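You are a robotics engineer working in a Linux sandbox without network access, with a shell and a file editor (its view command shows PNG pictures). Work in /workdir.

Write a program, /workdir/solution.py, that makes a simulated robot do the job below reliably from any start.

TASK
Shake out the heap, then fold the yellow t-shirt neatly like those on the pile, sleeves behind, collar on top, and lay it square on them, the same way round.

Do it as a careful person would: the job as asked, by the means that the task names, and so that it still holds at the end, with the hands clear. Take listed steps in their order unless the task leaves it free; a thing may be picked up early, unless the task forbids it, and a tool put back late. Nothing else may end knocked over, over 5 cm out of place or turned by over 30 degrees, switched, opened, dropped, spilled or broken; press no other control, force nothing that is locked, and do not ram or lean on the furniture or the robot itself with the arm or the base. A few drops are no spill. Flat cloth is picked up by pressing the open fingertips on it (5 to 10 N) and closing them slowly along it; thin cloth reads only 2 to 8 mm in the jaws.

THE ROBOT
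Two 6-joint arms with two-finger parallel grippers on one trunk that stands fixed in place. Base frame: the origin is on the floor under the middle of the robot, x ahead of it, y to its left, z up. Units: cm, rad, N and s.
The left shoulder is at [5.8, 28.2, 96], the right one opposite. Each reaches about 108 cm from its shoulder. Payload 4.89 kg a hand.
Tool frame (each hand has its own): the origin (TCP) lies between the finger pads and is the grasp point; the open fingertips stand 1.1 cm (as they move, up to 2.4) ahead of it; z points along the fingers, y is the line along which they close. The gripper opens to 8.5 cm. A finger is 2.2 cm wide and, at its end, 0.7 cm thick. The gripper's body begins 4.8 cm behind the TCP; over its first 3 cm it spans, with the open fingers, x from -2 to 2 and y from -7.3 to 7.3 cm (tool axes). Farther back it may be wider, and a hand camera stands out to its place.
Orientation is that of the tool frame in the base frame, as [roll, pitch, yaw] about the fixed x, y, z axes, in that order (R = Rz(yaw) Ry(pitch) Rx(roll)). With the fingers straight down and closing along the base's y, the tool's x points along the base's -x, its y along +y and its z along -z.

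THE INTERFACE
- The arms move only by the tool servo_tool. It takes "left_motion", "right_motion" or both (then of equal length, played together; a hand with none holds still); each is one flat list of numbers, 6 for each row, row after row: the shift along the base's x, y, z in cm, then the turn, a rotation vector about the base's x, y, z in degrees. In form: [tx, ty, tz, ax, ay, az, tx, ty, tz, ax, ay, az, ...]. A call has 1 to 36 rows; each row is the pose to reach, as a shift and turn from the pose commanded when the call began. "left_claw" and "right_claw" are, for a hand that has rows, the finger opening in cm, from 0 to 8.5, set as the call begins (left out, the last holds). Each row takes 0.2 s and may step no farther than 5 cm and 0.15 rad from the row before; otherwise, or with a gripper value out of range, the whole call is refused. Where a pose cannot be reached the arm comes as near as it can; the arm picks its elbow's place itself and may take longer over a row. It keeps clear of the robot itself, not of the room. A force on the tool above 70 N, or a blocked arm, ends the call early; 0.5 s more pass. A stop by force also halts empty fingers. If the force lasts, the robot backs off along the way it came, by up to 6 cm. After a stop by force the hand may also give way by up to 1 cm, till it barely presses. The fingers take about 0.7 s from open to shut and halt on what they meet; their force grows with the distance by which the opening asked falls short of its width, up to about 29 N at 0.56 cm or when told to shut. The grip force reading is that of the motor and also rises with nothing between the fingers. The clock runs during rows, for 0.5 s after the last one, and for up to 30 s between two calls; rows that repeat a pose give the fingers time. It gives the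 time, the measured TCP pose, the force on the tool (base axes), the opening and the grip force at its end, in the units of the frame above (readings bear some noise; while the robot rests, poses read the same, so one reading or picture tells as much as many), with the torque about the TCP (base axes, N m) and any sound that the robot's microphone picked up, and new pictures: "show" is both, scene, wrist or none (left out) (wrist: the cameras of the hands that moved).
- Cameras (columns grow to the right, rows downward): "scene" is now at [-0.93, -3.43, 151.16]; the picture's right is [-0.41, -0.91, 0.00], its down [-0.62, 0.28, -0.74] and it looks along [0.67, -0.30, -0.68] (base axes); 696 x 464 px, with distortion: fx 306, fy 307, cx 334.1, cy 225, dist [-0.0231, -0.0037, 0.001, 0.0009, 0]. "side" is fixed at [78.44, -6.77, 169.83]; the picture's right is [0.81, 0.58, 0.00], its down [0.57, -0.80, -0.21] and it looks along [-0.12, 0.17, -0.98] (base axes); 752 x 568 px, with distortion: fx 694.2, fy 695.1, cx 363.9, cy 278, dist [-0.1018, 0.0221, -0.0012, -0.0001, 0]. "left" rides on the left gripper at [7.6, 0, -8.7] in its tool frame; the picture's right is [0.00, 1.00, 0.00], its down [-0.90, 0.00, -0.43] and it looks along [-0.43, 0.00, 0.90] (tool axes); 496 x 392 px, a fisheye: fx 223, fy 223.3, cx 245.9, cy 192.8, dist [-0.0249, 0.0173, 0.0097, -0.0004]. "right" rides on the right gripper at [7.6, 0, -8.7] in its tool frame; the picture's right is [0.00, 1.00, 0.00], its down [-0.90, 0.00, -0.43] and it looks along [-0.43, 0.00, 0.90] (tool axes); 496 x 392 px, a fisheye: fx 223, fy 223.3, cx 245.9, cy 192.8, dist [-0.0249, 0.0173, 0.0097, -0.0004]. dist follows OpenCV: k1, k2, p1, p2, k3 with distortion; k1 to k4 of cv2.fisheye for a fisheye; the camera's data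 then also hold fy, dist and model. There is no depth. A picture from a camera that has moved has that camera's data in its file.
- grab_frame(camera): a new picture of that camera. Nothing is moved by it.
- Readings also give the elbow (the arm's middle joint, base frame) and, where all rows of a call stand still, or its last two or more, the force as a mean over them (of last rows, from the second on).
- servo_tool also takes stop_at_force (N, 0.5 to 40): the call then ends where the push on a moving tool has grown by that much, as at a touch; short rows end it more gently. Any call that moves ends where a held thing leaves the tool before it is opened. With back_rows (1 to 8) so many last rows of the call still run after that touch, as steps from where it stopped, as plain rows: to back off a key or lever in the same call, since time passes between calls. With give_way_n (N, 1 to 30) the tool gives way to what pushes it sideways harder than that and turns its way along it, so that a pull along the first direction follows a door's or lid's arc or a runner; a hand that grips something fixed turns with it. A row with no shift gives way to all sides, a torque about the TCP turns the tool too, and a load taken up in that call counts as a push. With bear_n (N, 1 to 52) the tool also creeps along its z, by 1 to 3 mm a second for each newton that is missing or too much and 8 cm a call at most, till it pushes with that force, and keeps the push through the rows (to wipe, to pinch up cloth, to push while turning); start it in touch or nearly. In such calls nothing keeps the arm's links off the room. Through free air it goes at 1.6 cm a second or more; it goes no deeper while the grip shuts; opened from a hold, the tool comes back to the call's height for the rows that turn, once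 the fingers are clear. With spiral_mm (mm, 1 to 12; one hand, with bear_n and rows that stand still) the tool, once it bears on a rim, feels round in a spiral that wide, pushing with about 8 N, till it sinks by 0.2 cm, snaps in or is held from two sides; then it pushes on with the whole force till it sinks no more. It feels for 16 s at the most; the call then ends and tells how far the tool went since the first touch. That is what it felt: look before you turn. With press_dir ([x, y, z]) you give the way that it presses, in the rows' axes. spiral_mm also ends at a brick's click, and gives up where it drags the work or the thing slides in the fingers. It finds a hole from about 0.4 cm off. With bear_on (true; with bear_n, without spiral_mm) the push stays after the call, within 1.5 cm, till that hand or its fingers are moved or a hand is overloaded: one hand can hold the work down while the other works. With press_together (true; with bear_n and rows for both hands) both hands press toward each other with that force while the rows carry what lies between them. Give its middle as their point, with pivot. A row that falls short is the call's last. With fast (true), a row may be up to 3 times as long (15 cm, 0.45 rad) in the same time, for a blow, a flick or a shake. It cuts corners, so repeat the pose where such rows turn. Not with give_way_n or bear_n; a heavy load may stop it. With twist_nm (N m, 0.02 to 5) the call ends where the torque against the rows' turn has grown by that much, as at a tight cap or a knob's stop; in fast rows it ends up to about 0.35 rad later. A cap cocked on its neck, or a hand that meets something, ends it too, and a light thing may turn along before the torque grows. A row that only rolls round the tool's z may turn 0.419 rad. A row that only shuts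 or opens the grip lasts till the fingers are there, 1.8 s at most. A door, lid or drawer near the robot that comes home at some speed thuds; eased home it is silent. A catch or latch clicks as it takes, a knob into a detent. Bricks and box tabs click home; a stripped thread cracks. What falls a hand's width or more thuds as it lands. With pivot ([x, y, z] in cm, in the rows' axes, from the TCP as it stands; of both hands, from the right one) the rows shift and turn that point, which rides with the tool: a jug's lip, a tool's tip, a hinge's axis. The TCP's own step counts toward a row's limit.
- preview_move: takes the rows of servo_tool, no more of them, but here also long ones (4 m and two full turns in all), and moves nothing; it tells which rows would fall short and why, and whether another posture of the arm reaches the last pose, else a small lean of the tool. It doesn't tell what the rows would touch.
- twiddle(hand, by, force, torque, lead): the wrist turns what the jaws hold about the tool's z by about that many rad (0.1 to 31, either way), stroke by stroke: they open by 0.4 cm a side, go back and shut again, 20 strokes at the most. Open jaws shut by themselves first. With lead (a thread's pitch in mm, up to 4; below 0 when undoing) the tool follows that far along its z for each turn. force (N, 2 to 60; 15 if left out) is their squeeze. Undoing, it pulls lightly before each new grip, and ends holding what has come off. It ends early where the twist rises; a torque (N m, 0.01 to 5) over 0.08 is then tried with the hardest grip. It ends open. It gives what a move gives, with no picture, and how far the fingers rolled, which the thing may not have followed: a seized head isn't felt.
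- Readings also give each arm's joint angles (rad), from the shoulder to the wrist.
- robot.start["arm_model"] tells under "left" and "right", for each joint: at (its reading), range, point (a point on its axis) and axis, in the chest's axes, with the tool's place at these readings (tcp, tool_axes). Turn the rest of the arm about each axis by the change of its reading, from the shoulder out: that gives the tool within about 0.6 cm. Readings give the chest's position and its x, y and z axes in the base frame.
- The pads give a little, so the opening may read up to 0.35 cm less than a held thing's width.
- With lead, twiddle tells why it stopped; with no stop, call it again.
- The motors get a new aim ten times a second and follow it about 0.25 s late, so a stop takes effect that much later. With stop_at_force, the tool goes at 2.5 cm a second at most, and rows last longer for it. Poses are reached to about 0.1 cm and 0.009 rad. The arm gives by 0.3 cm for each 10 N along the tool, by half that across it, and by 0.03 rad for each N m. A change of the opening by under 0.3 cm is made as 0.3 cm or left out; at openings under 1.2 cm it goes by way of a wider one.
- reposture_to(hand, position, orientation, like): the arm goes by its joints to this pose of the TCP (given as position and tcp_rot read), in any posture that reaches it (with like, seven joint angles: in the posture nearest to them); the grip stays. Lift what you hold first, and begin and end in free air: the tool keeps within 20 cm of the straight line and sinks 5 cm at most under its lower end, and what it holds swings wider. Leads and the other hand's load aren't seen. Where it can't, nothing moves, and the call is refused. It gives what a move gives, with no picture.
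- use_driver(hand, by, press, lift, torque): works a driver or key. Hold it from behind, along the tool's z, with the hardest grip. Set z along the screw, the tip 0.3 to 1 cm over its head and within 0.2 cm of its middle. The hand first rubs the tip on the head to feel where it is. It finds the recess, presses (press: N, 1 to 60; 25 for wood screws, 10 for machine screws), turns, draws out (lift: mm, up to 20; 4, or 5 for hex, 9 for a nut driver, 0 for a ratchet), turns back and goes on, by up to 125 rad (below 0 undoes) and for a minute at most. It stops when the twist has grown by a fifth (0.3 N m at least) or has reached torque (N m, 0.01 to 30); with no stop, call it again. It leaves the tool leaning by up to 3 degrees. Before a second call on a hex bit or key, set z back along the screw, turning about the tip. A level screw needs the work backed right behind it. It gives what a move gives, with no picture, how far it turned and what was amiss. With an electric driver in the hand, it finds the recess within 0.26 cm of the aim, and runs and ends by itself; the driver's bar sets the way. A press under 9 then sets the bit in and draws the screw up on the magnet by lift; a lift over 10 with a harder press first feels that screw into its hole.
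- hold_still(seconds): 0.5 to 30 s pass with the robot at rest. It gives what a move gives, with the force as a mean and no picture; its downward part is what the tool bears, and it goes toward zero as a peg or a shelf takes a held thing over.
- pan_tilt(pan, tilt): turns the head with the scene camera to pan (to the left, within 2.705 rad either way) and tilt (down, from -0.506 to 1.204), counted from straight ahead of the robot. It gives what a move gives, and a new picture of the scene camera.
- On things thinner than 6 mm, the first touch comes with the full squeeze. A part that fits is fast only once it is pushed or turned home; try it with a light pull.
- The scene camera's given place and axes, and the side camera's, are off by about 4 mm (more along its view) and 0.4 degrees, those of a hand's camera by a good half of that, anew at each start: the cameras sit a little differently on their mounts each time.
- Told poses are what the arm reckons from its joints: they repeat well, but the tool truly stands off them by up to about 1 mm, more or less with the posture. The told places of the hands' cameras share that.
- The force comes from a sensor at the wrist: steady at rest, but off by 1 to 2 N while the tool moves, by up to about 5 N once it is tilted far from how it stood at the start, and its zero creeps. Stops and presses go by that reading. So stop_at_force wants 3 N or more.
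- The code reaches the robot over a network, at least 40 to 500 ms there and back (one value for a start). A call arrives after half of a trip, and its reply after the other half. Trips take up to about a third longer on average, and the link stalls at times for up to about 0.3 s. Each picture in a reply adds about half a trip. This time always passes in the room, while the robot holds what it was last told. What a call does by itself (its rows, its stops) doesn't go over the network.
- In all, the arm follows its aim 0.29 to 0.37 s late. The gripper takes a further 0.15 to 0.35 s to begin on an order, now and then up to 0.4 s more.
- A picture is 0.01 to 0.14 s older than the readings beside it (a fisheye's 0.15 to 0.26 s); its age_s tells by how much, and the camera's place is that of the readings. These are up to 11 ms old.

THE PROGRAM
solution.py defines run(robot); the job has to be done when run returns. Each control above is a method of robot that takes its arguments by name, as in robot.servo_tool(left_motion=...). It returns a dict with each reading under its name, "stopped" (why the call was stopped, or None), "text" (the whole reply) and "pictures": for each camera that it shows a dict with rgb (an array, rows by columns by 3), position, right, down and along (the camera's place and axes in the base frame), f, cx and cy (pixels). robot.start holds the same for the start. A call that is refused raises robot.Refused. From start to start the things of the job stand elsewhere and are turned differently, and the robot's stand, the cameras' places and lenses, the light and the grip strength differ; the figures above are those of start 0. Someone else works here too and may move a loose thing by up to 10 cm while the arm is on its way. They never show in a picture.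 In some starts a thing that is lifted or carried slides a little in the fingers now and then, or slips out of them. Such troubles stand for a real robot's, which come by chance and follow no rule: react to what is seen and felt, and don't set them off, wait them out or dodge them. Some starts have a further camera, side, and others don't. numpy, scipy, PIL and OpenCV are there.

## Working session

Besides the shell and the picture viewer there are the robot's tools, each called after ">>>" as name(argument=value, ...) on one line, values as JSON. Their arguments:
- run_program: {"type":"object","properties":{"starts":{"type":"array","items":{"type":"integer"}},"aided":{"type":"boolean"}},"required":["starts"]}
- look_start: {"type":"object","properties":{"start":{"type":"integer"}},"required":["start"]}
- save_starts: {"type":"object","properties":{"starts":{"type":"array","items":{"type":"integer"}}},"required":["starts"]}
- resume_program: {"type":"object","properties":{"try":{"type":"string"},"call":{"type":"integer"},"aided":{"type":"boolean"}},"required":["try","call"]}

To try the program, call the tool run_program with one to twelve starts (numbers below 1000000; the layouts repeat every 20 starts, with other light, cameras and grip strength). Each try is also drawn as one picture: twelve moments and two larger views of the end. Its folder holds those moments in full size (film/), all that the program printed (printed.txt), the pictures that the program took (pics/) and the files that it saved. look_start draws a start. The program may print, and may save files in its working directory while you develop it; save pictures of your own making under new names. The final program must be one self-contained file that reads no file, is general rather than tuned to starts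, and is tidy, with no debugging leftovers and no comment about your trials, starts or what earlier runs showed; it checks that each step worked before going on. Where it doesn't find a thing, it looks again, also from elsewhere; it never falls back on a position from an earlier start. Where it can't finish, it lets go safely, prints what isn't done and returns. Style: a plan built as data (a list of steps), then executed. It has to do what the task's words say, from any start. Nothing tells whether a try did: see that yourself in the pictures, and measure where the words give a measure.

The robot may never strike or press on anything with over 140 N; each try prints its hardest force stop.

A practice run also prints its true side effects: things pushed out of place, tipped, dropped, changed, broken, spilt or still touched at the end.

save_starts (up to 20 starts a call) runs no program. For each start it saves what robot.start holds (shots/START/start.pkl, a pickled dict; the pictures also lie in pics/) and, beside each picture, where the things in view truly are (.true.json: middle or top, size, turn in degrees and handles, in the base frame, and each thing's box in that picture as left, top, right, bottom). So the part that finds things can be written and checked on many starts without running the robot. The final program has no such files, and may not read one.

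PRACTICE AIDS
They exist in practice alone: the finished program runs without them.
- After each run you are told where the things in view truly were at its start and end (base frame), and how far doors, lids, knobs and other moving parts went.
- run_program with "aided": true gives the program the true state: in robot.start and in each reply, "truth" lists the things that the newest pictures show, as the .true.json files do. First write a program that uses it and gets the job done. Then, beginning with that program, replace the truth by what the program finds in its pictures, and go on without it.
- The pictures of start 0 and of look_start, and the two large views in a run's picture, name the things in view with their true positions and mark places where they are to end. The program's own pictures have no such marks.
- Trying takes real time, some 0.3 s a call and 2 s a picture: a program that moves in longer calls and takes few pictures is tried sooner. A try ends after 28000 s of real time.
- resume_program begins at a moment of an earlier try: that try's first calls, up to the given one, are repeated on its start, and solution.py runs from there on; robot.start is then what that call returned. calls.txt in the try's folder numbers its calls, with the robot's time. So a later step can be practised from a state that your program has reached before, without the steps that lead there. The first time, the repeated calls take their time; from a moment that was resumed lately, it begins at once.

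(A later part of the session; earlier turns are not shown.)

>>> run_program(starts=[0], aided=true)

```text
start 0: the program ran to its end; ended at 24 s after 8 calls; force stops 0; side effects: paint tee is still touched; picture: runs/002_start0/film.png
truly, at the start (base frame, cm): yellow t-shirt middle [81.3, -6.7, 77.5], its own corners (two of the hem, then the upper outer ends) [[81.1, 1.3, 74.2], [83.7, -6.2, 74.2], [71.6, -9.3, 74.1], [87.9, 0.0, 74.3]], the middle of its top edge [77.1, -16.4, 74.2], 18% lying open; folded yellow t-shirt middle [48.5, 13.2, 77.9], turned -88.0 degrees; folded yellow t-shirt middle [49.4, 13.7, 75.8], turned -90.0 degrees; shirt board middle [49.0, 13.5, 74.4], turned -89.0 degrees
truly, at the end (base frame, cm): yellow t-shirt middle [82.2, -4.5, 134.4], its own corners (two of the hem, then the upper outer ends) [[88.2, -1.0, 129.3], [84.9, -3.9, 136.5], [82.7, -6.2, 124.3], [89.2, -1.0, 121.3]], the middle of its top edge [84.6, -11.1, 127.9], 12% lying open; folded yellow t-shirt middle [48.5, 13.2, 77.9], turned -88.0 degrees; folded yellow t-shirt middle [49.4, 13.7, 75.8], turned -90.0 degrees; shirt board middle [49.0, 13.5, 74.4], turned -89.0 degrees
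05, -0.02, 0.0]
left_width: 8.51
left_grasp_force: 0.1
left_joint angles: [0.017, 0.304, 0.0, 1.414, 1.717, 1.571, 0.017]
left_elbow: [18.7, 41.09, 136.59]
right_position: [81.4, -6.7, 79.18]
right_tcp_rot: [3.142, 0.0, -3.142]
right_ft_force: [0.2, 0.3, 3.5]
right_mean force: [0.27, -0.18, 2.15]
right_ft_torque: [-0.05, 0.03, -0.02]
right_width: 1.89
right_grasp_force: 29.1
right_joint angles: [0.276, 1.011, 0.0, 0.958, 1.969, 1.571, 0.276]
right_elbow: [40.48, -31.5, 118.6]
right joints allow a turn about the tool's z of: [2.793, -3.316]
chest position: [-0.02, -0.01, 96.0]
chest axes: [[1.0, 0.0, 0.0001], [0.0, 1.0, 0.0], [-0.0001, 0.0, 1.0]]
head pan, tilt: [-0.421, 0.745]
wall 21.9 t 16.8 None [81.22, -6.72, 109.93] [0.2, 0.2, -0.6] 1.85 27.3
wall 27.0 t 19.3 None [77.97, -4.98, 139.94] [0.4, 1.4, -1.6] 1.85 27.2
[{'name': 'yellow t-shirt', 'centre': [82.1, -4.4, 134.5], 'corners': [[74.0, -7.1, 136.1], [84.4, -12.7, 128.2], [89.8, 1.2, 121.5], [79.1, 2.9, 132.3]], 'top_z': 146.0, 'own_corners': [[88.1, -0.8, 129.4], [84.9, -3.8, 136.5], [82.7, -6.2, 124.4], [89.0, -0.6, 121.4]], 'lies_open': 0.12, 'neck': [84.7, -11.0, 127.9]}, {'name': 'folded yellow t-shirt', 'centre': [48.5, 13.2, 77.9], 'size': [21.5, 24.4, 2.1], 'yaw': -88.0, 'tilt': 0, 'foot_top_z': [76.9, 78.9]}, {'name': 'folded yellow t-shirt', 'centre': [49.4, 13.7, 75.8], 'size': [21.5, 24.4, 2.1], 'yaw': -90.0, 'tilt': 0, 'foot_top_z': [74.6, 77.0]}, {'name': 'shirt board', 'centre': [49.0, 13.5, 74.4], 'size': [24.0, 29.0, 0.8], 'yaw': -89.0, 'tilt': 0, 'foot_top_z': [74.0, 74.8]}]
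hold 31.01738929748535 t: 22.1
left_position: [67.23, 27.5, 106.64]
left_tcp_rot: [-3.141, 0.0, 3.142]
left_ft_force: [0.1, -0.2, 0.0]
left_mean force: [0.29, -0.38, -0.29]
left_ft_torque: [0.01, 0.02, 0.0]
left_width: 8.51
left_grasp_force: 0.0
left_joint angles: [0.017, 0.304, 0.0, 1.414, 1.717, 1.571, 0.017]
left_elbow: [18.7, 41.09, 136.59]
right_position: [77.98, -4.97, 139.92]
right_tcp_rot: [-3.138, 1.042, -3.135]
right_ft_force: [0.4, 1.3, -1.4]
right_mean force: [0.29, 1.29, -1.49]
right_ft_torque: [-0.06, 0.05, -0.1]
right_width: 1.85
right_grasp_force: 26.6
right_joint angles: [0.412, 0.442, 0.0, 0.892, 2.335, 1.922, 0.213]
right_elbow: [22.28, -34.1, 134.41]
chest position: [-0.01, -0.01, 96.0]
chest axes: [[1.0, 0.0, 0.0], [0.0, 1.0, 0.0], [0.0, 0.0, 1.0]]
head pan, tilt: [-0.421, 0.745]
pt 15.866838932037354 23.6
grab 3.293239116668701 dict_keys(['stopped', 'text', 'taken', 'truth', 'pictures'])
```

```bash
cd /workdir; ls -R runs | head -50; head -c 2500 runs/002_start0/printed.txt; cat runs/002_start0/calls.txt | cut -c1-200
```

```text
runs:
002_start0

runs/002_start0:
calls.txt
film
film.png
pics
printed.txt
solution.py

runs/002_start0/film:
00_0s.png
01_0s.png
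02_11s.png
03_11s.png
04_17s.png
05_17s.png
06_19s.png
07_19s.png
08_24s.png
09_24s.png
10_24s.png
11_24s.png

runs/002_start0/pics:
000_left.json
000_left.png
000_right.json
000_right.png
000_scene.json
000_scene.png
000_side.json
000_side.png
004_right.json
004_right.png
005_scene.json
005_scene.png
006_right.json
006_right.png
006_scene.json
006_scene.png
008_scene.json
008_scene.png
009_side.json
009_side.png
/workdir/runs/002_start0 ['.link', 'solution.py', 'printed.txt', 'pics'] ['Refused', 'start']
[{'name': 'yellow t-shirt', 'centre': [81.3, -6.7, 77.5], 'corners': [[70.2, -9.1, 75.1], [76.8, -18.3, 74.1], [90.6, -7.0, 74.7], [87.0, 4.8, 74.3]], 'top_z': 87.1, 'own_corners': [[81.1, 1.3, 74.2], [83.7, -6.2, 74.2], [71.6, -9.3, 74.1], [87.9, 0.0, 74.3]], 'lies_open': 0.18, 'neck': [77.1, -16.4, 74.2]}, {'name': 'folded yellow t-shirt', 'centre': [48.5, 13.2, 77.9], 'size': [21.5, 24.4, 2.1], 'yaw': -88.0, 'tilt': 0, 'foot_top_z': [76.9, 78.9]}, {'name': 'folded yellow t-shirt', 'centre': [49.4, 13.7, 75.8], 'size': [21.5, 24.4, 2.1], 'yaw': -90.0, 'tilt': 0, 'foot_top_z': [74.6, 77.0]}, {'name': 'shirt board', 'centre': [49.0, 13.5, 74.4], 'size': [24.0, 29.0, 0.8], 'yaw': -89.0, 'tilt': 0, 'foot_top_z': [74.0, 74.8]}]
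wall 2.9 t 2.2 None [81.24, -6.7, 99.97] [0.4, 0.0, -0.2] 8.51 0.0
wall 34.8 t 11.4 None [81.29, -6.75, 79.04] [0.2, -0.2, 0.5] 8.51 0.3
wall 25.8 t 14.3 None [81.4, -6.7, 79.18] [0.2, 0.3, 3.5] 1.89 29.1
t: 14.3
left_position: [67.22, 27.5, 106.65]
left_tcp_rot: [-3.141, 0.0, 3.142]
left_ft_force: [0.0, -0.4, -0.3]
left_mean force: [-0.13, -0.08, -0.16]
left_ft_torque: [0.05, -0.02, 0.0]
left_width: 8.51
left_grasp_force: 0.1
left_joint angles: [0.017, 0.304, 0.0, 1.414, 1.717, 1.571, 0.017]
left_elbow: [18.7, 41.09, 136.59]
right_position: [81.4, -6.7, 79.18]
right_tcp_rot: [3.142, 0.0, -3.142]
right_ft_force: [0.2, 0.3, 3.5]
right_mean force: [0.27, -0.18, 2.15]
right_ft_torque: [-0.05, 0.03, -0.02]
right_width: 1.89
right_grasp_force: 29.1
right_joint angles: [0.276, 1.011, 0.0, 0.958, 1.969, 1.571, 0.276]
right_elbow: [40.48, -31.5, 118.6]
right joints allow a turn about the tool's z of: [2.793, -3.316]
chest position: [-0.02, -0.01, 96.0]
chest axes: [[1.0, 0.0, 0.0001], [0.0, 1.0, 0.0], [-0.0001, 0.0, 1.0]]
head pan, tilt: [-0.421, 0.745]
wall 21.9 t 16.8 None [81.22, -6.72, 109.93] [0.2, 0.2, -0.6] 1.85 27.3
wall 27.0 t 19.3 None [77.97, -4.98, 139.94] [0.4, 1.4, -1.6] 1.85 27.2
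[{'name': 'yellow t-shirt', 'centre': [82.1, -4.4, 134.5], 'corners': [[74.0, -7.1, 136.1], [84.4, -12.7, 128.2], [89.8, 1.2, 121.5], [79.1, 2.9, 132.3]], 'top_z': 146.0, 'own_corners': [[88.1, -0.8, 129.4], [84.9, -3.8, 136.5], [82.7, -6.2, 124.4], [89.0, -0.6, 121.4]], 'lies_open': 0.12, 'neck': [84.7, -11.0, 127.9]}, {'name': 'folded yellow t-shirt', 'centre': [48.5, 13.2, 77.9], 'size': [21.5, 24.4, 2.1], 'yaw': -88.0, 'tilt': 0, 'foot_top_z': [76.9, 78.9]}1 2.2 s servo_tool
2 11.4 s servo_tool
3 14.3 s servo_tool
4 16.8 s servo_tool
5 19.3 s servo_tool
6 22.1 s hold_still
7 23.6 s pan_tilt
8 23.8 s grab_frame
```

View /workdir/runs/002_start0/film.png

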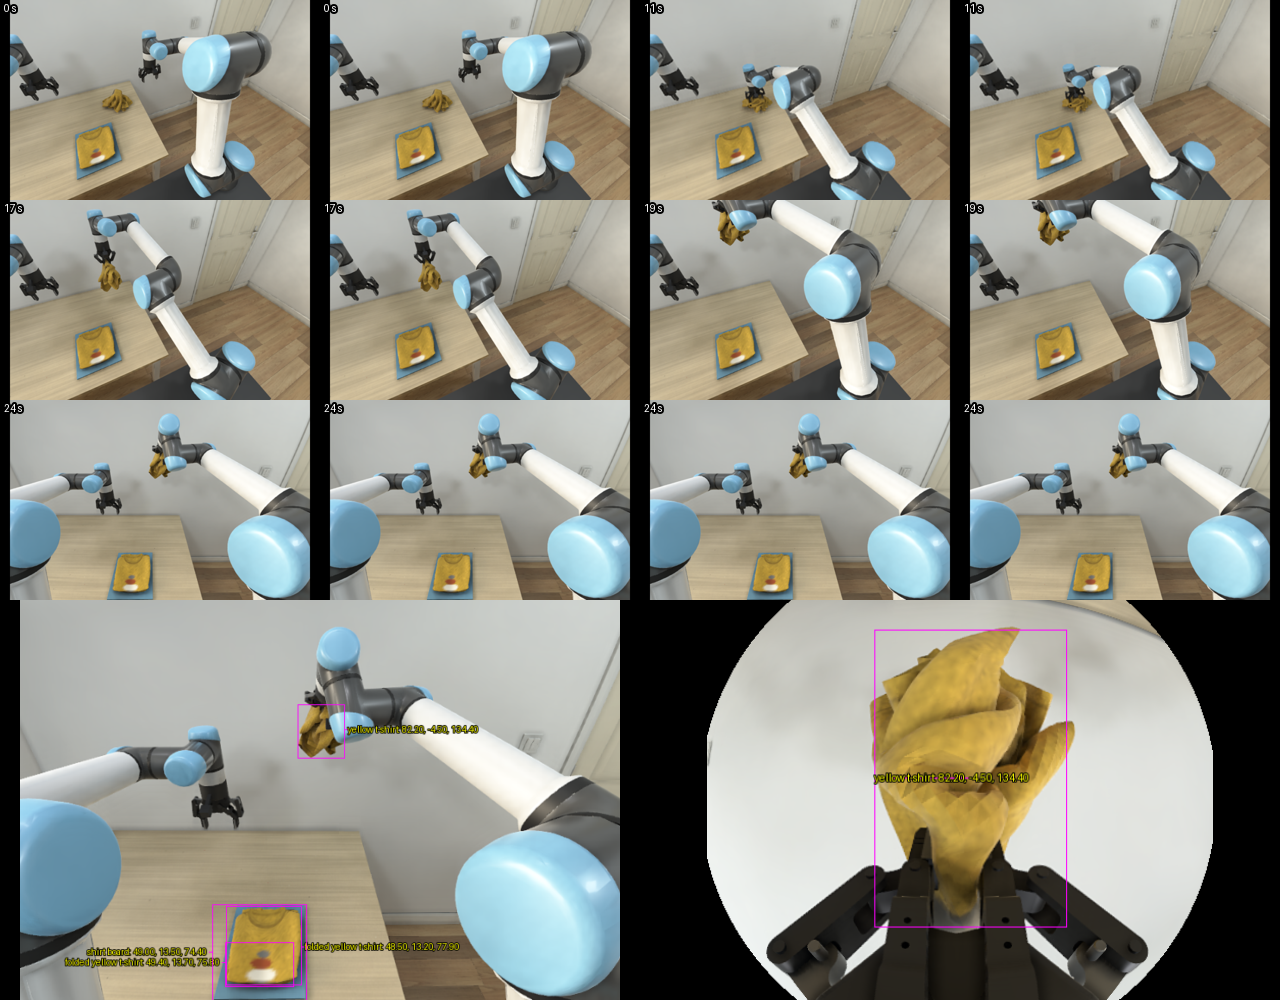

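```bash
which gcc cc g++ clang tcc rustc go as ld make node java; python3 --version; python3 - <<'E'
import pkgutil
print(sorted(m.name for m in pkgutil.iter_modules() if 'site-packages' in str(m.module_finder) or 'dist-packages' in str(m.module_finder)))
E
lscpu | head -30
```

```text
Python 3.13.15
['OpenGL', 'PIL', 'absl', 'etils', 'fsspec', 'glfw', 'importlib_resources', 'mujoco', 'numpy', 'scipy', 'typing_extensions', 'zipp']which: no gcc in (/usr/local/sbin:/usr/local/bin:/usr/sbin:/usr/bin:/sbin:/bin)
which: no cc in (/usr/local/sbin:/usr/local/bin:/usr/sbin:/usr/bin:/sbin:/bin)
which: no g++ in (/usr/local/sbin:/usr/local/bin:/usr/sbin:/usr/bin:/sbin:/bin)
which: no clang in (/usr/local/sbin:/usr/local/bin:/usr/sbin:/usr/bin:/sbin:/bin)
which: no tcc in (/usr/local/sbin:/usr/local/bin:/usr/sbin:/usr/bin:/sbin:/bin)
which: no rustc in (/usr/local/sbin:/usr/local/bin:/usr/sbin:/usr/bin:/sbin:/bin)
which: no go in (/usr/local/sbin:/usr/local/bin:/usr/sbin:/usr/bin:/sbin:/bin)
which: no as in (/usr/local/sbin:/usr/local/bin:/usr/sbin:/usr/bin:/sbin:/bin)
which: no ld in (/usr/local/sbin:/usr/local/bin:/usr/sbin:/usr/bin:/sbin:/bin)
which: no make in (/usr/local/sbin:/usr/local/bin:/usr/sbin:/usr/bin:/sbin:/bin)
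which: no node in (/usr/local/sbin:/usr/local/bin:/usr/sbin:/usr/bin:/sbin:/bin)
which: no java in (/usr/local/sbin:/usr/local/bin:/usr/sbin:/usr/bin:/sbin:/bin)
bash: lscpu: command not found
```

View /workdir/runs/002_start0/pics/009_side.png

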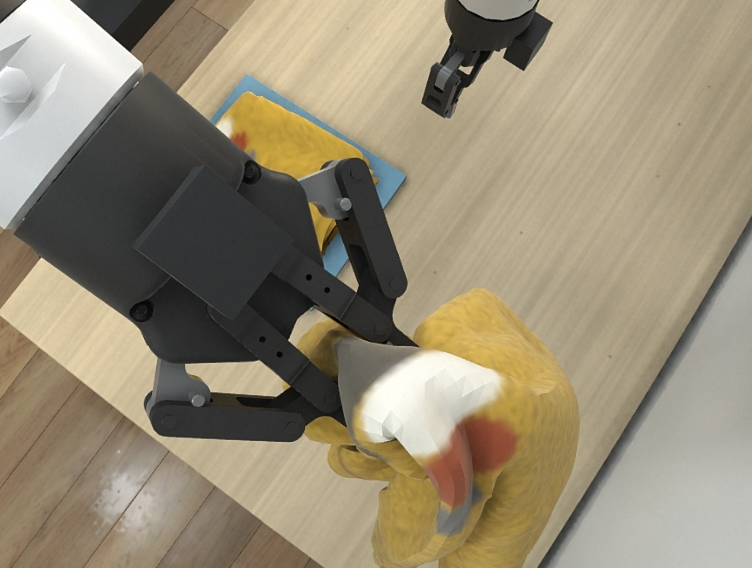

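```bash
cd /workdir; cat > dev.py <<'E'
import numpy as np, time, os, json
from scipy.spatial.transform import Rotation as Rot, Slerp
DOWN=Rot.from_matrix(np.diag([-1.,1,-1]))
BASE={'left':np.array([6.,42]),'right':np.array([6.,-42])}
def ori(yaw=0,tilt=0,roll=0):
    return Rot.from_euler('z',yaw,degrees=True)*Rot.from_euler('y',-tilt,degrees=True)*Rot.from_euler('z',roll,degrees=True)*DOWN
def azim(h,p): return np.degrees(np.arctan2(p[1]-BASE[h][1],p[0]-BASE[h][0]))
class Bot:
    def __init__(s,robot):
        s.robot=robot; s.r=robot.start; s.t0=time.time(); s.n=0; s.truth=robot.start.get('truth'); s.cmd={}
        s.sync()
    def sync(s):
        for h in BASE: s.cmd[h]=s.pose(h)
    def pose(s,h): return np.array(s.r[h+'_position']),Rot.from_euler('xyz',s.r[h+'_tcp_rot'])
    def call(s,name,**kw):
        t=time.time(); r=getattr(s.robot,name)(**kw); s.n+=1
        if 'left_position' in r: s.r=r
        if r.get('truth'): s.truth=r['truth']
        q=s.r
        print(f"#{s.n} {name} wall {time.time()-t:.0f}/{time.time()-s.t0:.0f} t {q['t']} {r['stopped']}",*[f"| {h[0]} {q[h+'_position']} F{q[h+'_ft_force']} w{q[h+'_width']}" for h in BASE],flush=True)
        if r.get('pictures') and r.get('truth'):
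            T=s.shirt()
            if T: print('    own',T['own_corners'],'neck',T['neck'],'open',T['lies_open'],'c',T['centre'],'top',T['top_z'])
        return r
    def shirt(s):
        x=[t for t in s.truth or [] if t['name']=='yellow t-shirt']
        return x[0] if x else None
    def rows(s,paths,**kw):
        n=len(next(iter(paths.values())))
        for i in range(0,n,36):
            a={}
            for h,P in paths.items():
                p0,R0=s.cmd[h]
                a[h+'_motion']=[float(v) for p,R in P[i:i+36] for v in (*(p-p0),*np.degrees((R*R0.inv()).as_rotvec()))]
            k=dict(kw)
            if i+36<n: k.pop('show',None)
            r=s.call('servo_tool',**a,**k)
            for h,P in paths.items():
                s.cmd[h]=P[i:i+36][-1]
                if r['stopped'] or 'bear_n' in kw or np.linalg.norm(s.cmd[h][0]-s.pose(h)[0])>1.0:
                    if not r['stopped'] and 'bear_n' not in kw: print('   short:',h,s.cmd[h][0],[l for l in r['text'].split('\n') if ':' not in l[:24] or 'short' in l])
                    s.cmd[h]=s.pose(h)
        return r
    def go(s,step=4.8,hold=0,**kw):
        W={h:kw.pop(h) for h in BASE if h in kw}
        W={h:(w if isinstance(w,list) else [w]) for h,w in W.items()}
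        cur={h:s.cmd[h] for h in W}; P={h:[] for h in W}
        ang=0.43 if kw.get('fast') else 0.145
        for i in range(len(next(iter(W.values())))):
            tg={h:(np.array(W[h][i][0],float) if W[h][i][0] is not None else cur[h][0],W[h][i][1] if W[h][i][1] is not None else cur[h][1]) for h in W}
            n=int(max(max(1,np.ceil(np.linalg.norm(tg[h][0]-cur[h][0])/step),np.ceil((tg[h][1]*cur[h][1].inv()).magnitude()/ang)) for h in W))
            for h in W:
                rv=(tg[h][1]*cur[h][1].inv()).as_rotvec()
                for k in range(1,n+1): P[h].append((cur[h][0]+(tg[h][0]-cur[h][0])*k/n,Rot.from_rotvec(rv*k/n)*cur[h][1]))
            cur=tg
        for h in W: P[h]+=[P[h][-1]]*hold
        return s.rows(P,**kw)
    def claw(s,w,hands,**kw):
        return s.go(**{h:(None,None) for h in hands},**{h+'_claw':w for h in hands},**kw)
    def shake(s,hands,d,n=3,**kw):
        d=np.array(d,float)
        return s.rows({h:[(s.cmd[h][0]+d*k,s.cmd[h][1]) for k in [1,0]*n+[0]] for h in hands},fast=True,**kw)
def start_no(): return int(os.getcwd().split('start')[-1].split('_')[0])
E
cat > solution.py <<'E'
import sys; sys.path.insert(0,'/workdir')
from dev import *
def run(robot):
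    b=Bot(robot); k=start_no(); T=b.shirt(); c=np.array(T['centre'])
    print('begin',time.time())
    h='right'
    if k==4: p=np.array(T['neck'])
    elif k==7: p=np.array(T['own_corners'][2])
    elif k==1: p=c+[0,0,7.5]
    elif k==2: p=np.array(T['own_corners'][2]); 
    u=(c-p)[:2]; u/=np.linalg.norm(u)+1e-6
    p[:2]+=u*1.0
    R=ori(azim(h,p),0)
    b.go(right=[([p[0],p[1],95],R),([p[0],p[1],p[2]+2.5 if k!=1 else 85],R)],right_claw=4.0 if k!=1 else 6,show='wrist')
    if k==1: b.claw(0,[h])
    else:
        b.go(right=(None,None),bear_n=6,hold=1)
        b.go(right=(None,None),bear_n=6,right_claw=0,show='wrist')
    b.go(right=[([p[0],p[1],100],R),([72,0,145],ori(45,70))],show='scene')
    b.call('pan_tilt',pan=0,tilt=0.45)
    b.shake([h],[0,0,-14],3,show='scene')
    b.go(left=([62,32,115],ori(-65,90)),show='both')
    print('end',time.time())
E
```

```text
(no output)
```

>>> run_program(starts=[1,4,7], aided=true)

```text
start 1: the program ran to its end; ended at 18 s after 6 calls; force stops 0; side effects: paint tee is still touched; picture: runs/003_start1/film.png
truly, at the start (base frame, cm): yellow t-shirt middle [77.6, -9.1, 77.5], its own corners (two of the hem, then the upper outer ends) [[77.1, -1.1, 74.2], [79.9, -8.5, 74.2], [68.0, -12.1, 74.1], [84.0, -2.2, 74.3]], the middle of its top edge [73.7, -19.0, 74.2], 18% lying open; folded yellow t-shirt middle [48.2, 10.4, 77.9], turned -86.0 degrees; folded yellow t-shirt middle [49.4, 11.2, 75.8], turned -89.0 degrees; shirt board middle [48.8, 10.8, 74.4], turned -87.0 degrees
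truly, at the end (base frame, cm): yellow t-shirt middle [75.0, 2.9, 130.6], its own corners (two of the hem, then the upper outer ends) [[70.5, 3.3, 118.9], [75.2, -0.2, 121.6], [77.6, 0.8, 119.1], [71.2, 5.2, 116.3]], the middle of its top edge [82.6, 0.8, 123.9], 11% lying open; folded yellow t-shirt middle [48.2, 10.4, 77.9], turned -86.0 degrees
begin 1798388119.0317578
#1 servo_tool wall 10/10 t 3.0 None | l [65.81, 31.58, 101.3] F[0.2, -0.1, -0.6] w8.53 | r [77.63, -9.05, 85.04] F[-0.3, 0.2, 1.2] w6.03
    own [[77.1, -1.1, 74.2], [79.9, -8.5, 74.2], [68.0, -12.1, 74.1], [84.0, -2.2, 74.3]] neck [73.7, -19.0, 74.2] open 0.18 c [77.6, -9.1, 77.3] top 84.9
#2 servo_tool wall 26/35 t 6.2 None | l [65.8, 31.59, 101.3] F[0.1, -0.7, -0.4] w8.53 | r [77.62, -9.06, 85.05] F[0.1, 0.3, 1.1] w0.41
#3 servo_tool wall 31/66 t 9.9 None | l [65.8, 31.59, 101.3] F[0.2, 0.0, -0.2] w8.53 | r [71.94, 0.02, 144.98] F[-0.5, -1.1, 0.0] w0.41
    own [[70.5, 4.8, 119.7], [76.2, 1.2, 121.9], [77.7, 1.3, 119.5], [71.6, 7.7, 117.3]] neck [82.7, 1.1, 123.9] open 0.12 c [75.4, 3.5, 130.9] top 146.6
#4 pan_tilt wall 11/77 t 11.3 None | l [65.8, 31.59, 101.3] F[0.1, 0.2, -0.5] w8.53 | r [71.96, 0.01, 144.96] F[-0.2, -1.0, -0.2] w0.41
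    own [[71.0, 4.3, 119.6], [76.3, 0.5, 121.9], [78.0, 0.4, 119.6], [72.4, 7.1, 117.1]] neck [82.9, 0.0, 124.1] open 0.11 c [75.7, 3.0, 130.8] top 146.5
#5 servo_tool wall 18/95 t 13.7 None | l [65.81, 31.58, 101.3] F[0.3, -0.1, -0.5] w8.53 | r [71.99, 0.02, 145.01] F[-0.6, -0.3, -0.8] w0.41
    own [[70.3, 3.6, 119.0], [74.9, -0.1, 121.6], [77.3, 1.0, 119.1], [70.9, 5.4, 116.4]] neck [82.4, 0.7, 123.8] open 0.11 c [74.9, 3.0, 130.6] top 146.5
#6 servo_tool wall 28/123 t 17.8 None | l [62.05, 31.96, 115.05] F[0.7, 0.8, 1.2] w8.53 | r [72.02, 0.08, 144.98] F[-1.5, -0.2, -0.4] w0.41
    own [[70.4, 3.2, 118.9], [75.2, -0.2, 121.5], [77.6, 0.8, 119.1], [71.3, 5.2, 116.3]] neck [82.7, 0.8, 123.9] open 0.11 c [75.0, 2.9, 130.6] top 146.4
end 1798388242.4598885

start 4: the program ran to its end; ended at 23 s after 7 calls; force stops 0; side effects: paint tee is still touched; picture: runs/003_start4/film.png
truly, at the start (base frame, cm): yellow t-shirt middle [75.6, -11.3, 77.5], its own corners (two of the hem, then the upper outer ends) [[73.0, -3.7, 74.2], [77.7, -10.1, 74.2], [67.2, -16.8, 74.1], [79.9, -2.9, 74.3]], the middle of its top edge [74.6, -21.9, 74.2], 18% lying open; folded yellow t-shirt middle [41.1, -0.7, 77.9], turned -91.0 degrees; folded yellow t-shirt middle [42.0, -0.4, 75.8], turned -94.0 degrees; shirt board middle [41.7, -0.4, 74.4], turned -92.0 degrees
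truly, at the end (base frame, cm): yellow t-shirt middle [72.5, 3.1, 127.8], its own corners (two of the hem, then the upper outer ends) [[72.1, 7.9, 103.6], [72.2, 3.0, 105.8], [76.6, 1.1, 126.9], [77.2, 1.5, 122.4]], the middle of its top edge [74.6, 1.3, 143.2], 8% lying open
begin 1798388118.0894926
#1 servo_tool wall 11/11 t 2.8 None | l [58.71, 21.34, 104.83] F[-0.1, -0.2, 0.1] w8.5 | r [74.64, -20.84, 76.8] F[0.5, -0.2, 1.9] w4.1
    own [[73.0, -3.7, 74.2], [77.7, -10.1, 74.2], [67.1, -16.8, 74.1], [79.9, -2.9, 74.3]] neck [74.2, -21.9, 74.2] open 0.18 c [75.5, -11.5, 76.9] top 84.9
#2 servo_tool wall 15/26 t 4.2 None | l [58.72, 21.34, 104.82] F[-0.3, -0.6, 0.1] w8.5 | r [74.71, -20.87, 76.75] F[-0.9, -0.5, 4.9] w4.1
#3 servo_tool wall 65/91 t 10.1 None | l [58.72, 21.35, 104.82] F[-0.3, -0.8, 0.1] w8.5 | r [74.74, -20.83, 76.92] F[-1.1, 1.7, 6.1] w0.59
    own [[73.0, -3.7, 74.2], [77.7, -10.4, 74.1], [67.1, -17.0, 74.1], [80.0, -3.0, 74.3]] neck [74.3, -21.5, 74.1] open 0.18 c [75.7, -12.2, 76.9] top 84.7
#4 servo_tool wall 42/133 t 14.4 None | l [58.74, 21.35, 104.81] F[-0.1, -0.8, 0.0] w8.5 | r [71.94, -0.07, 144.83] F[0.4, 0.3, 1.0] w0.47
    own [[73.5, 11.7, 106.1], [74.1, 6.4, 107.8], [75.4, 0.2, 127.5], [77.1, 0.3, 123.5]] neck [74.4, 1.3, 143.2] open 0.09 c [73.4, 4.6, 128.9] top 148.0
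#5 pan_tilt wall 11/143 t 15.9 None | l [58.73, 21.34, 104.81] F[-0.1, -0.5, -0.1] w8.5 | r [71.95, -0.09, 144.79] F[0.2, 0.1, 1.0] w0.47
    own [[74.0, 9.5, 105.7], [75.3, 4.4, 107.7], [76.0, -0.4, 127.7], [77.9, -0.1, 123.6]] neck [74.4, 1.3, 143.2] open 0.08 c [73.8, 3.8, 128.9] top 148.0
#6 servo_tool wall 17/161 t 18.5 None | l [58.74, 21.35, 104.81] F[0.6, 0.1, 0.6] w8.5 | r [71.93, -0.07, 144.76] F[0.0, 0.5, 1.3] w0.47
    own [[71.4, 8.3, 103.6], [71.4, 3.0, 105.8], [76.5, 1.1, 126.9], [77.1, 1.4, 122.4]] neck [74.6, 1.3, 143.2] open 0.08 c [72.3, 3.2, 127.8] top 147.7
#7 servo_tool wall 24/185 t 22.7 None | l [62.01, 32.04, 115.02] F[-2.9, 2.7, -1.5] w8.5 | r [71.92, -0.08, 144.76] F[-0.1, -0.3, 1.3] w0.47
    own [[72.1, 8.0, 103.6], [72.2, 3.1, 105.8], [76.6, 1.1, 126.9], [77.2, 1.5, 122.5]] neck [74.6, 1.3, 143.2] open 0.08 c [72.5, 3.1, 127.8] top 147.7
end 1798388303.2725217

start 7: the program ran to its end; ended at 19 s after 7 calls; force stops 0; side effects: paint tee is still touched; picture: runs/003_start7/film.png
truly, at the start (base frame, cm): yellow t-shirt middle [80.1, -4.8, 77.5], its own corners (two of the hem, then the upper outer ends) [[81.2, 3.2, 74.2], [82.5, -4.6, 74.2], [70.1, -5.8, 74.1], [87.8, 0.7, 74.3]], the middle of its top edge [74.3, -13.7, 74.2], 18% lying open; folded yellow t-shirt middle [45.7, -0.7, 77.9], turned -87.0 degrees; folded yellow t-shirt middle [46.7, -0.1, 75.8], turned -90.0 degrees; shirt board middle [46.3, -0.4, 74.4], turned -88.0 degrees
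truly, at the end (base frame, cm): yellow t-shirt middle [74.4, 2.3, 118.3], its own corners (two of the hem, then the upper outer ends) [[74.0, -2.8, 94.2], [73.8, 8.0, 111.4], [72.2, 2.1, 142.8], [70.9, 6.1, 96.5]], the middle of its top edge [78.8, 1.9, 121.3], 8% lying open
begin 1798388118.102666
#1 servo_tool wall 11/11 t 3.1 None | l [63.81, 25.54, 105.23] F[0.0, -0.1, -0.4] w8.51 | r [71.17, -5.66, 76.73] F[-0.7, 0.2, 4.3] w4.01
    own [[81.2, 3.2, 74.2], [82.5, -4.7, 74.2], [70.1, -5.8, 74.1], [87.8, 0.7, 74.3]] neck [74.3, -13.7, 74.2] open 0.18 c [80.1, -4.8, 77.4] top 86.9
#2 servo_tool wall 10/21 t 4.3 None | l [63.8, 25.56, 105.24] F[0.3, -0.1, -0.4] w8.51 | r [71.16, -5.64, 76.68] F[-1.0, -0.4, 6.0] w4.01
#3 servo_tool wall 31/53 t 7.4 None | l [63.8, 25.56, 105.24] F[0.0, -0.1, -0.3] w8.51 | r [71.21, -5.74, 76.9] F[0.6, -1.6, 6.6] w0.44
    own [[81.2, 3.2, 74.2], [82.3, -4.7, 74.2], [70.6, -5.7, 74.1], [87.8, 0.7, 74.3]] neck [74.2, -13.7, 74.2] open 0.17 c [79.9, -4.7, 77.4] top 86.6
#4 servo_tool wall 38/91 t 11.3 None | l [63.82, 25.56, 105.23] F[0.2, -0.6, 0.2] w8.51 | r [71.88, 0.01, 144.72] F[-1.1, -0.5, 0.3] w0.44
    own [[70.4, -2.7, 95.3], [77.8, 7.2, 111.5], [72.2, 2.0, 142.8], [75.1, 7.8, 97.0]] neck [78.0, -0.3, 121.8] open 0.09 c [74.4, 2.4, 118.6] top 145.6
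#5 pan_tilt wall 11/102 t 12.6 None | l [63.82, 25.56, 105.23] F[-0.1, -0.3, 0.2] w8.51 | r [71.85, 0.05, 144.71] F[-1.5, -0.3, -0.1] w0.44
    own [[74.3, -3.5, 95.2], [74.4, 7.6, 111.4], [72.2, 2.0, 142.8], [71.2, 6.7, 96.9]] neck [79.0, 1.2, 121.6] open 0.08 c [74.4, 2.3, 118.5] top 145.6
#6 servo_tool wall 19/121 t 14.7 None | l [63.82, 25.55, 105.23] F[-0.1, 0.1, -0.1] w8.51 | r [71.85, 0.04, 144.72] F[-1.0, -0.4, 0.3] w0.44
    own [[74.9, -3.1, 94.3], [73.5, 8.1, 111.5], [72.2, 2.0, 142.9], [70.9, 6.0, 96.5]] neck [78.8, 2.0, 121.4] open 0.09 c [74.4, 2.2, 118.3] top 145.6
#7 servo_tool wall 28/149 t 18.9 None | l [62.04, 31.96, 115.0] F[-0.2, 0.6, -0.1] w8.51 | r [71.86, 0.04, 144.68] F[-1.0, -0.2, 0.5] w0.44
    own [[74.0, -2.8, 94.2], [73.8, 8.0, 111.4], [72.2, 2.1, 142.8], [71.0, 6.1, 96.5]] neck [78.8, 1.8, 121.3] open 0.08 c [74.4, 2.2, 118.3] top 145.5
end 1798388267.1759017
```

```bash
cd /workdir; ls runs; for d in runs/00[3-9]*; do echo == $d; cat $d/printed.txt; done
```

```text
002_start0
003_start1
003_start4
003_start7
== runs/003_start1
begin 1798388119.0317578
#1 servo_tool wall 10/10 t 3.0 None | l [65.81, 31.58, 101.3] F[0.2, -0.1, -0.6] w8.53 | r [77.63, -9.05, 85.04] F[-0.3, 0.2, 1.2] w6.03
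    own [[77.1, -1.1, 74.2], [79.9, -8.5, 74.2], [68.0, -12.1, 74.1], [84.0, -2.2, 74.3]] neck [73.7, -19.0, 74.2] open 0.18 c [77.6, -9.1, 77.3] top 84.9
#2 servo_tool wall 26/35 t 6.2 None | l [65.8, 31.59, 101.3] F[0.1, -0.7, -0.4] w8.53 | r [77.62, -9.06, 85.05] F[0.1, 0.3, 1.1] w0.41
#3 servo_tool wall 31/66 t 9.9 None | l [65.8, 31.59, 101.3] F[0.2, 0.0, -0.2] w8.53 | r [71.94, 0.02, 144.98] F[-0.5, -1.1, 0.0] w0.41
    own [[70.5, 4.8, 119.7], [76.2, 1.2, 121.9], [77.7, 1.3, 119.5], [71.6, 7.7, 117.3]] neck [82.7, 1.1, 123.9] open 0.12 c [75.4, 3.5, 130.9] top 146.6
#4 pan_tilt wall 11/77 t 11.3 None | l [65.8, 31.59, 101.3] F[0.1, 0.2, -0.5] w8.53 | r [71.96, 0.01, 144.96] F[-0.2, -1.0, -0.2] w0.41
    own [[71.0, 4.3, 119.6], [76.3, 0.5, 121.9], [78.0, 0.4, 119.6], [72.4, 7.1, 117.1]] neck [82.9, 0.0, 124.1] open 0.11 c [75.7, 3.0, 130.8] top 146.5
#5 servo_tool wall 18/95 t 13.7 None | l [65.81, 31.58, 101.3] F[0.3, -0.1, -0.5] w8.53 | r [71.99, 0.02, 145.01] F[-0.6, -0.3, -0.8] w0.41
    own [[70.3, 3.6, 119.0], [74.9, -0.1, 121.6], [77.3, 1.0, 119.1], [70.9, 5.4, 116.4]] neck [82.4, 0.7, 123.8] open 0.11 c [74.9, 3.0, 130.6] top 146.5
#6 servo_tool wall 28/123 t 17.8 None | l [62.05, 31.96, 115.05] F[0.7, 0.8, 1.2] w8.53 | r [72.02, 0.08, 144.98] F[-1.5, -0.2, -0.4] w0.41
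    own [[70.4, 3.2, 118.9], [75.2, -0.2, 121.5], [77.6, 0.8, 119.1], [71.3, 5.2, 116.3]] neck [82.7, 0.8, 123.9] open 0.11 c [75.0, 2.9, 130.6] top 146.4
end 1798388242.4598885
== runs/003_start4
begin 1798388118.0894926
#1 servo_tool wall 11/11 t 2.8 None | l [58.71, 21.34, 104.83] F[-0.1, -0.2, 0.1] w8.5 | r [74.64, -20.84, 76.8] F[0.5, -0.2, 1.9] w4.1
    own [[73.0, -3.7, 74.2], [77.7, -10.1, 74.2], [67.1, -16.8, 74.1], [79.9, -2.9, 74.3]] neck [74.2, -21.9, 74.2] open 0.18 c [75.5, -11.5, 76.9] top 84.9
#2 servo_tool wall 15/26 t 4.2 None | l [58.72, 21.34, 104.82] F[-0.3, -0.6, 0.1] w8.5 | r [74.71, -20.87, 76.75] F[-0.9, -0.5, 4.9] w4.1
#3 servo_tool wall 65/91 t 10.1 None | l [58.72, 21.35, 104.82] F[-0.3, -0.8, 0.1] w8.5 | r [74.74, -20.83, 76.92] F[-1.1, 1.7, 6.1] w0.59
    own [[73.0, -3.7, 74.2], [77.7, -10.4, 74.1], [67.1, -17.0, 74.1], [80.0, -3.0, 74.3]] neck [74.3, -21.5, 74.1] open 0.18 c [75.7, -12.2, 76.9] top 84.7
#4 servo_tool wall 42/133 t 14.4 None | l [58.74, 21.35, 104.81] F[-0.1, -0.8, 0.0] w8.5 | r [71.94, -0.07, 144.83] F[0.4, 0.3, 1.0] w0.47
    own [[73.5, 11.7, 106.1], [74.1, 6.4, 107.8], [75.4, 0.2, 127.5], [77.1, 0.3, 123.5]] neck [74.4, 1.3, 143.2] open 0.09 c [73.4, 4.6, 128.9] top 148.0
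#5 pan_tilt wall 11/143 t 15.9 None | l [58.73, 21.34, 104.81] F[-0.1, -0.5, -0.1] w8.5 | r [71.95, -0.09, 144.79] F[0.2, 0.1, 1.0] w0.47
    own [[74.0, 9.5, 105.7], [75.3, 4.4, 107.7], [76.0, -0.4, 127.7], [77.9, -0.1, 123.6]] neck [74.4, 1.3, 143.2] open 0.08 c [73.8, 3.8, 128.9] top 148.0
#6 servo_tool wall 17/161 t 18.5 None | l [58.74, 21.35, 104.81] F[0.6, 0.1, 0.6] w8.5 | r [71.93, -0.07, 144.76] F[0.0, 0.5, 1.3] w0.47
    own [[71.4, 8.3, 103.6], [71.4, 3.0, 105.8], [76.5, 1.1, 126.9], [77.1, 1.4, 122.4]] neck [74.6, 1.3, 143.2] open 0.08 c [72.3, 3.2, 127.8] top 147.7
#7 servo_tool wall 24/185 t 22.7 None | l [62.01, 32.04, 115.02] F[-2.9, 2.7, -1.5] w8.5 | r [71.92, -0.08, 144.76] F[-0.1, -0.3, 1.3] w0.47
    own [[72.1, 8.0, 103.6], [72.2, 3.1, 105.8], [76.6, 1.1, 126.9], [77.2, 1.5, 122.5]] neck [74.6, 1.3, 143.2] open 0.08 c [72.5, 3.1, 127.8] top 147.7
end 1798388303.2725217
== runs/003_start7
begin 1798388118.102666
#1 servo_tool wall 11/11 t 3.1 None | l [63.81, 25.54, 105.23] F[0.0, -0.1, -0.4] w8.51 | r [71.17, -5.66, 76.73] F[-0.7, 0.2, 4.3] w4.01
    own [[81.2, 3.2, 74.2], [82.5, -4.7, 74.2], [70.1, -5.8, 74.1], [87.8, 0.7, 74.3]] neck [74.3, -13.7, 74.2] open 0.18 c [80.1, -4.8, 77.4] top 86.9
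#2 servo_tool wall 10/21 t 4.3 None | l [63.8, 25.56, 105.24] F[0.3, -0.1, -0.4] w8.51 | r [71.16, -5.64, 76.68] F[-1.0, -0.4, 6.0] w4.01
#3 servo_tool wall 31/53 t 7.4 None | l [63.8, 25.56, 105.24] F[0.0, -0.1, -0.3] w8.51 | r [71.21, -5.74, 76.9] F[0.6, -1.6, 6.6] w0.44
    own [[81.2, 3.2, 74.2], [82.3, -4.7, 74.2], [70.6, -5.7, 74.1], [87.8, 0.7, 74.3]] neck [74.2, -13.7, 74.2] open 0.17 c [79.9, -4.7, 77.4] top 86.6
#4 servo_tool wall 38/91 t 11.3 None | l [63.82, 25.56, 105.23] F[0.2, -0.6, 0.2] w8.51 | r [71.88, 0.01, 144.72] F[-1.1, -0.5, 0.3] w0.44
    own [[70.4, -2.7, 95.3], [77.8, 7.2, 111.5], [72.2, 2.0, 142.8], [75.1, 7.8, 97.0]] neck [78.0, -0.3, 121.8] open 0.09 c [74.4, 2.4, 118.6] top 145.6
#5 pan_tilt wall 11/102 t 12.6 None | l [63.82, 25.56, 105.23] F[-0.1, -0.3, 0.2] w8.51 | r [71.85, 0.05, 144.71] F[-1.5, -0.3, -0.1] w0.44
    own [[74.3, -3.5, 95.2], [74.4, 7.6, 111.4], [72.2, 2.0, 142.8], [71.2, 6.7, 96.9]] neck [79.0, 1.2, 121.6] open 0.08 c [74.4, 2.3, 118.5] top 145.6
#6 servo_tool wall 19/121 t 14.7 None | l [63.82, 25.55, 105.23] F[-0.1, 0.1, -0.1] w8.51 | r [71.85, 0.04, 144.72] F[-1.0, -0.4, 0.3] w0.44
    own [[74.9, -3.1, 94.3], [73.5, 8.1, 111.5], [72.2, 2.0, 142.9], [70.9, 6.0, 96.5]] neck [78.8, 2.0, 121.4] open 0.09 c [74.4, 2.2, 118.3] top 145.6
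#7 servo_tool wall 28/149 t 18.9 None | l [62.04, 31.96, 115.0] F[-0.2, 0.6, -0.1] w8.51 | r [71.86, 0.04, 144.68] F[-1.0, -0.2, 0.5] w0.44
    own [[74.0, -2.8, 94.2], [73.8, 8.0, 111.4], [72.2, 2.1, 142.8], [71.0, 6.1, 96.5]] neck [78.8, 1.8, 121.3] open 0.08 c [74.4, 2.2, 118.3] top 145.5
end 1798388267.1759017
```

```bash
cd /workdir; cat > mont.py <<'E'
import sys,cv2,numpy as np
# usage: mont.py out cols width files...
out,cols,w=sys.argv[1],int(sys.argv[2]),int(sys.argv[3]); ims=[]
for f in sys.argv[4:]:
    im=cv2.imread(f); h=int(w*0.75); s=min(w/im.shape[1],h/im.shape[0]); im=cv2.resize(im,None,fx=s,fy=s,interpolation=cv2.INTER_AREA if s<1 else cv2.INTER_CUBIC)
    c=np.zeros((h,w,3),np.uint8); c[:im.shape[0],:im.shape[1]]=im[:h,:w]
    cv2.putText(c,f.replace('runs/','').replace('pics/','').replace('.png',''),(3,14),0,.45,(0,0,255),1); ims.append(c)
while len(ims)%cols: ims.append(ims[0]*0)
cv2.imwrite(out,np.vstack([np.hstack(ims[i:i+cols]) for i in range(0,len(ims),cols)]))
E
ls runs/003_start7/pics; python3 mont.py tmp/a.png 3 600 runs/003_start1/pics/007_{scene,left}.png runs/003_start4/pics/004_right.png runs/003_start4/pics/008_{scene,left}.png runs/003_start7/pics/002_right.png runs/003_start7/pics/008_{scene,left}.png runs/003_start7/pics/004_right.png
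```

```text
000_left.json
000_left.png
000_right.json
000_right.png
000_scene.json
000_scene.png
000_side.json
000_side.png
001_right.json
001_right.png
003_right.json
003_right.png
005_scene.json
005_scene.png
006_scene.json
006_scene.png
007_scene.json
007_scene.png
008_left.json
008_left.png
008_scene.json
008_scene.png[ WARN:0@0.031] global loadsave.cpp:275 findDecoder imread_('runs/003_start4/pics/004_right.png'): can't open/read file: check file path/integrity
Traceback (most recent call last):
  File "/workdir/mont.py", line 5, in <module>
    im=cv2.imread(f); h=int(w*0.75); s=min(w/im.shape[1],h/im.shape[0]); im=cv2.resize(im,None,fx=s,fy=s,interpolation=cv2.INTER_AREA if s<1 else cv2.INTER_CUBIC)
                                             ^^^^^^^^
AttributeError: 'NoneType' object has no attribute 'shape'
```

View /workdir/tmp/a.png

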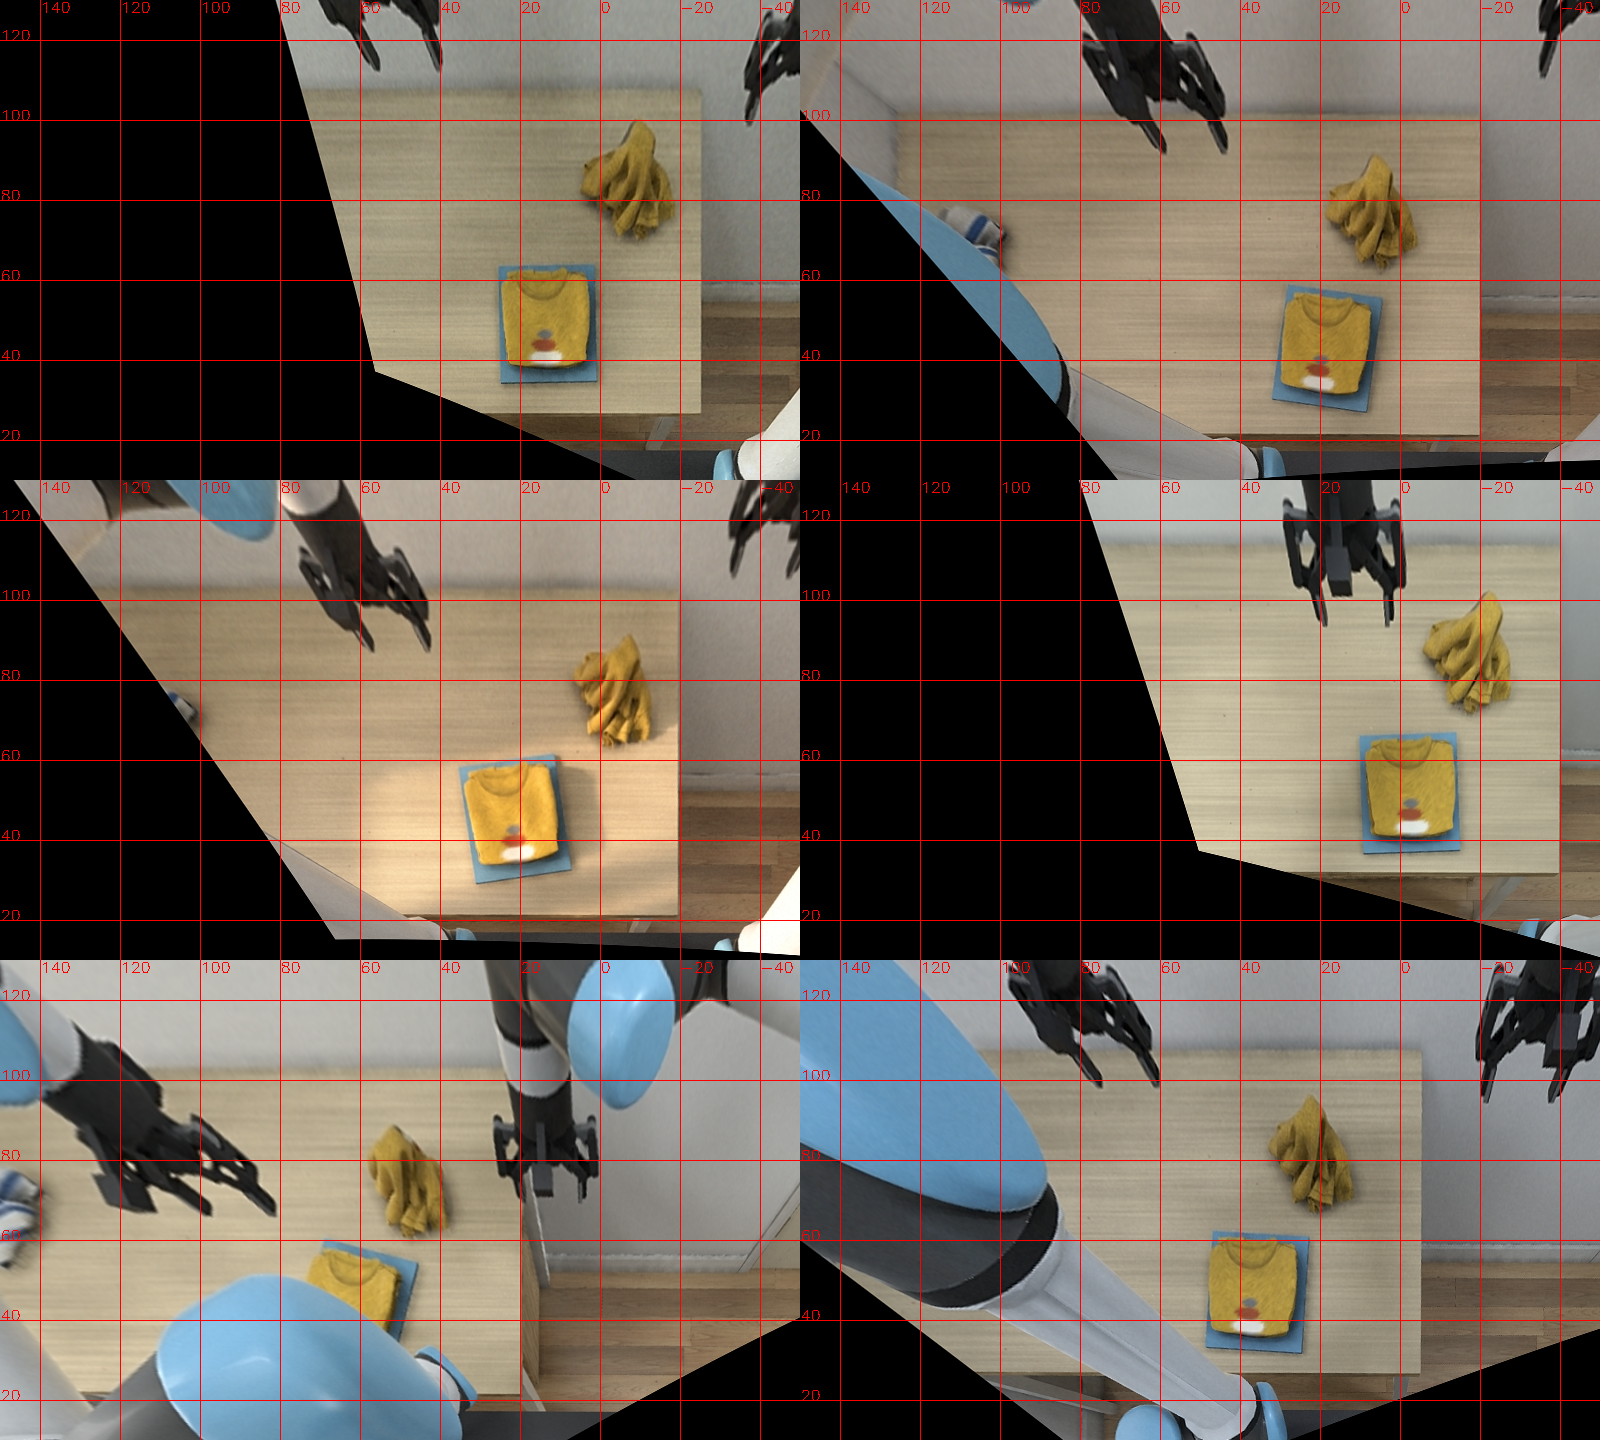

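```bash
cd /workdir; python3 mont.py tmp/a.png 3 520 runs/003_start1/pics/007_{scene,left}.png runs/003_start4/pics/003_right.png runs/003_start4/pics/008_{scene,left}.png runs/003_start7/pics/001_right.png runs/003_start7/pics/008_{scene,left}.png runs/003_start7/pics/003_right.png
```

```text
(no output)
```

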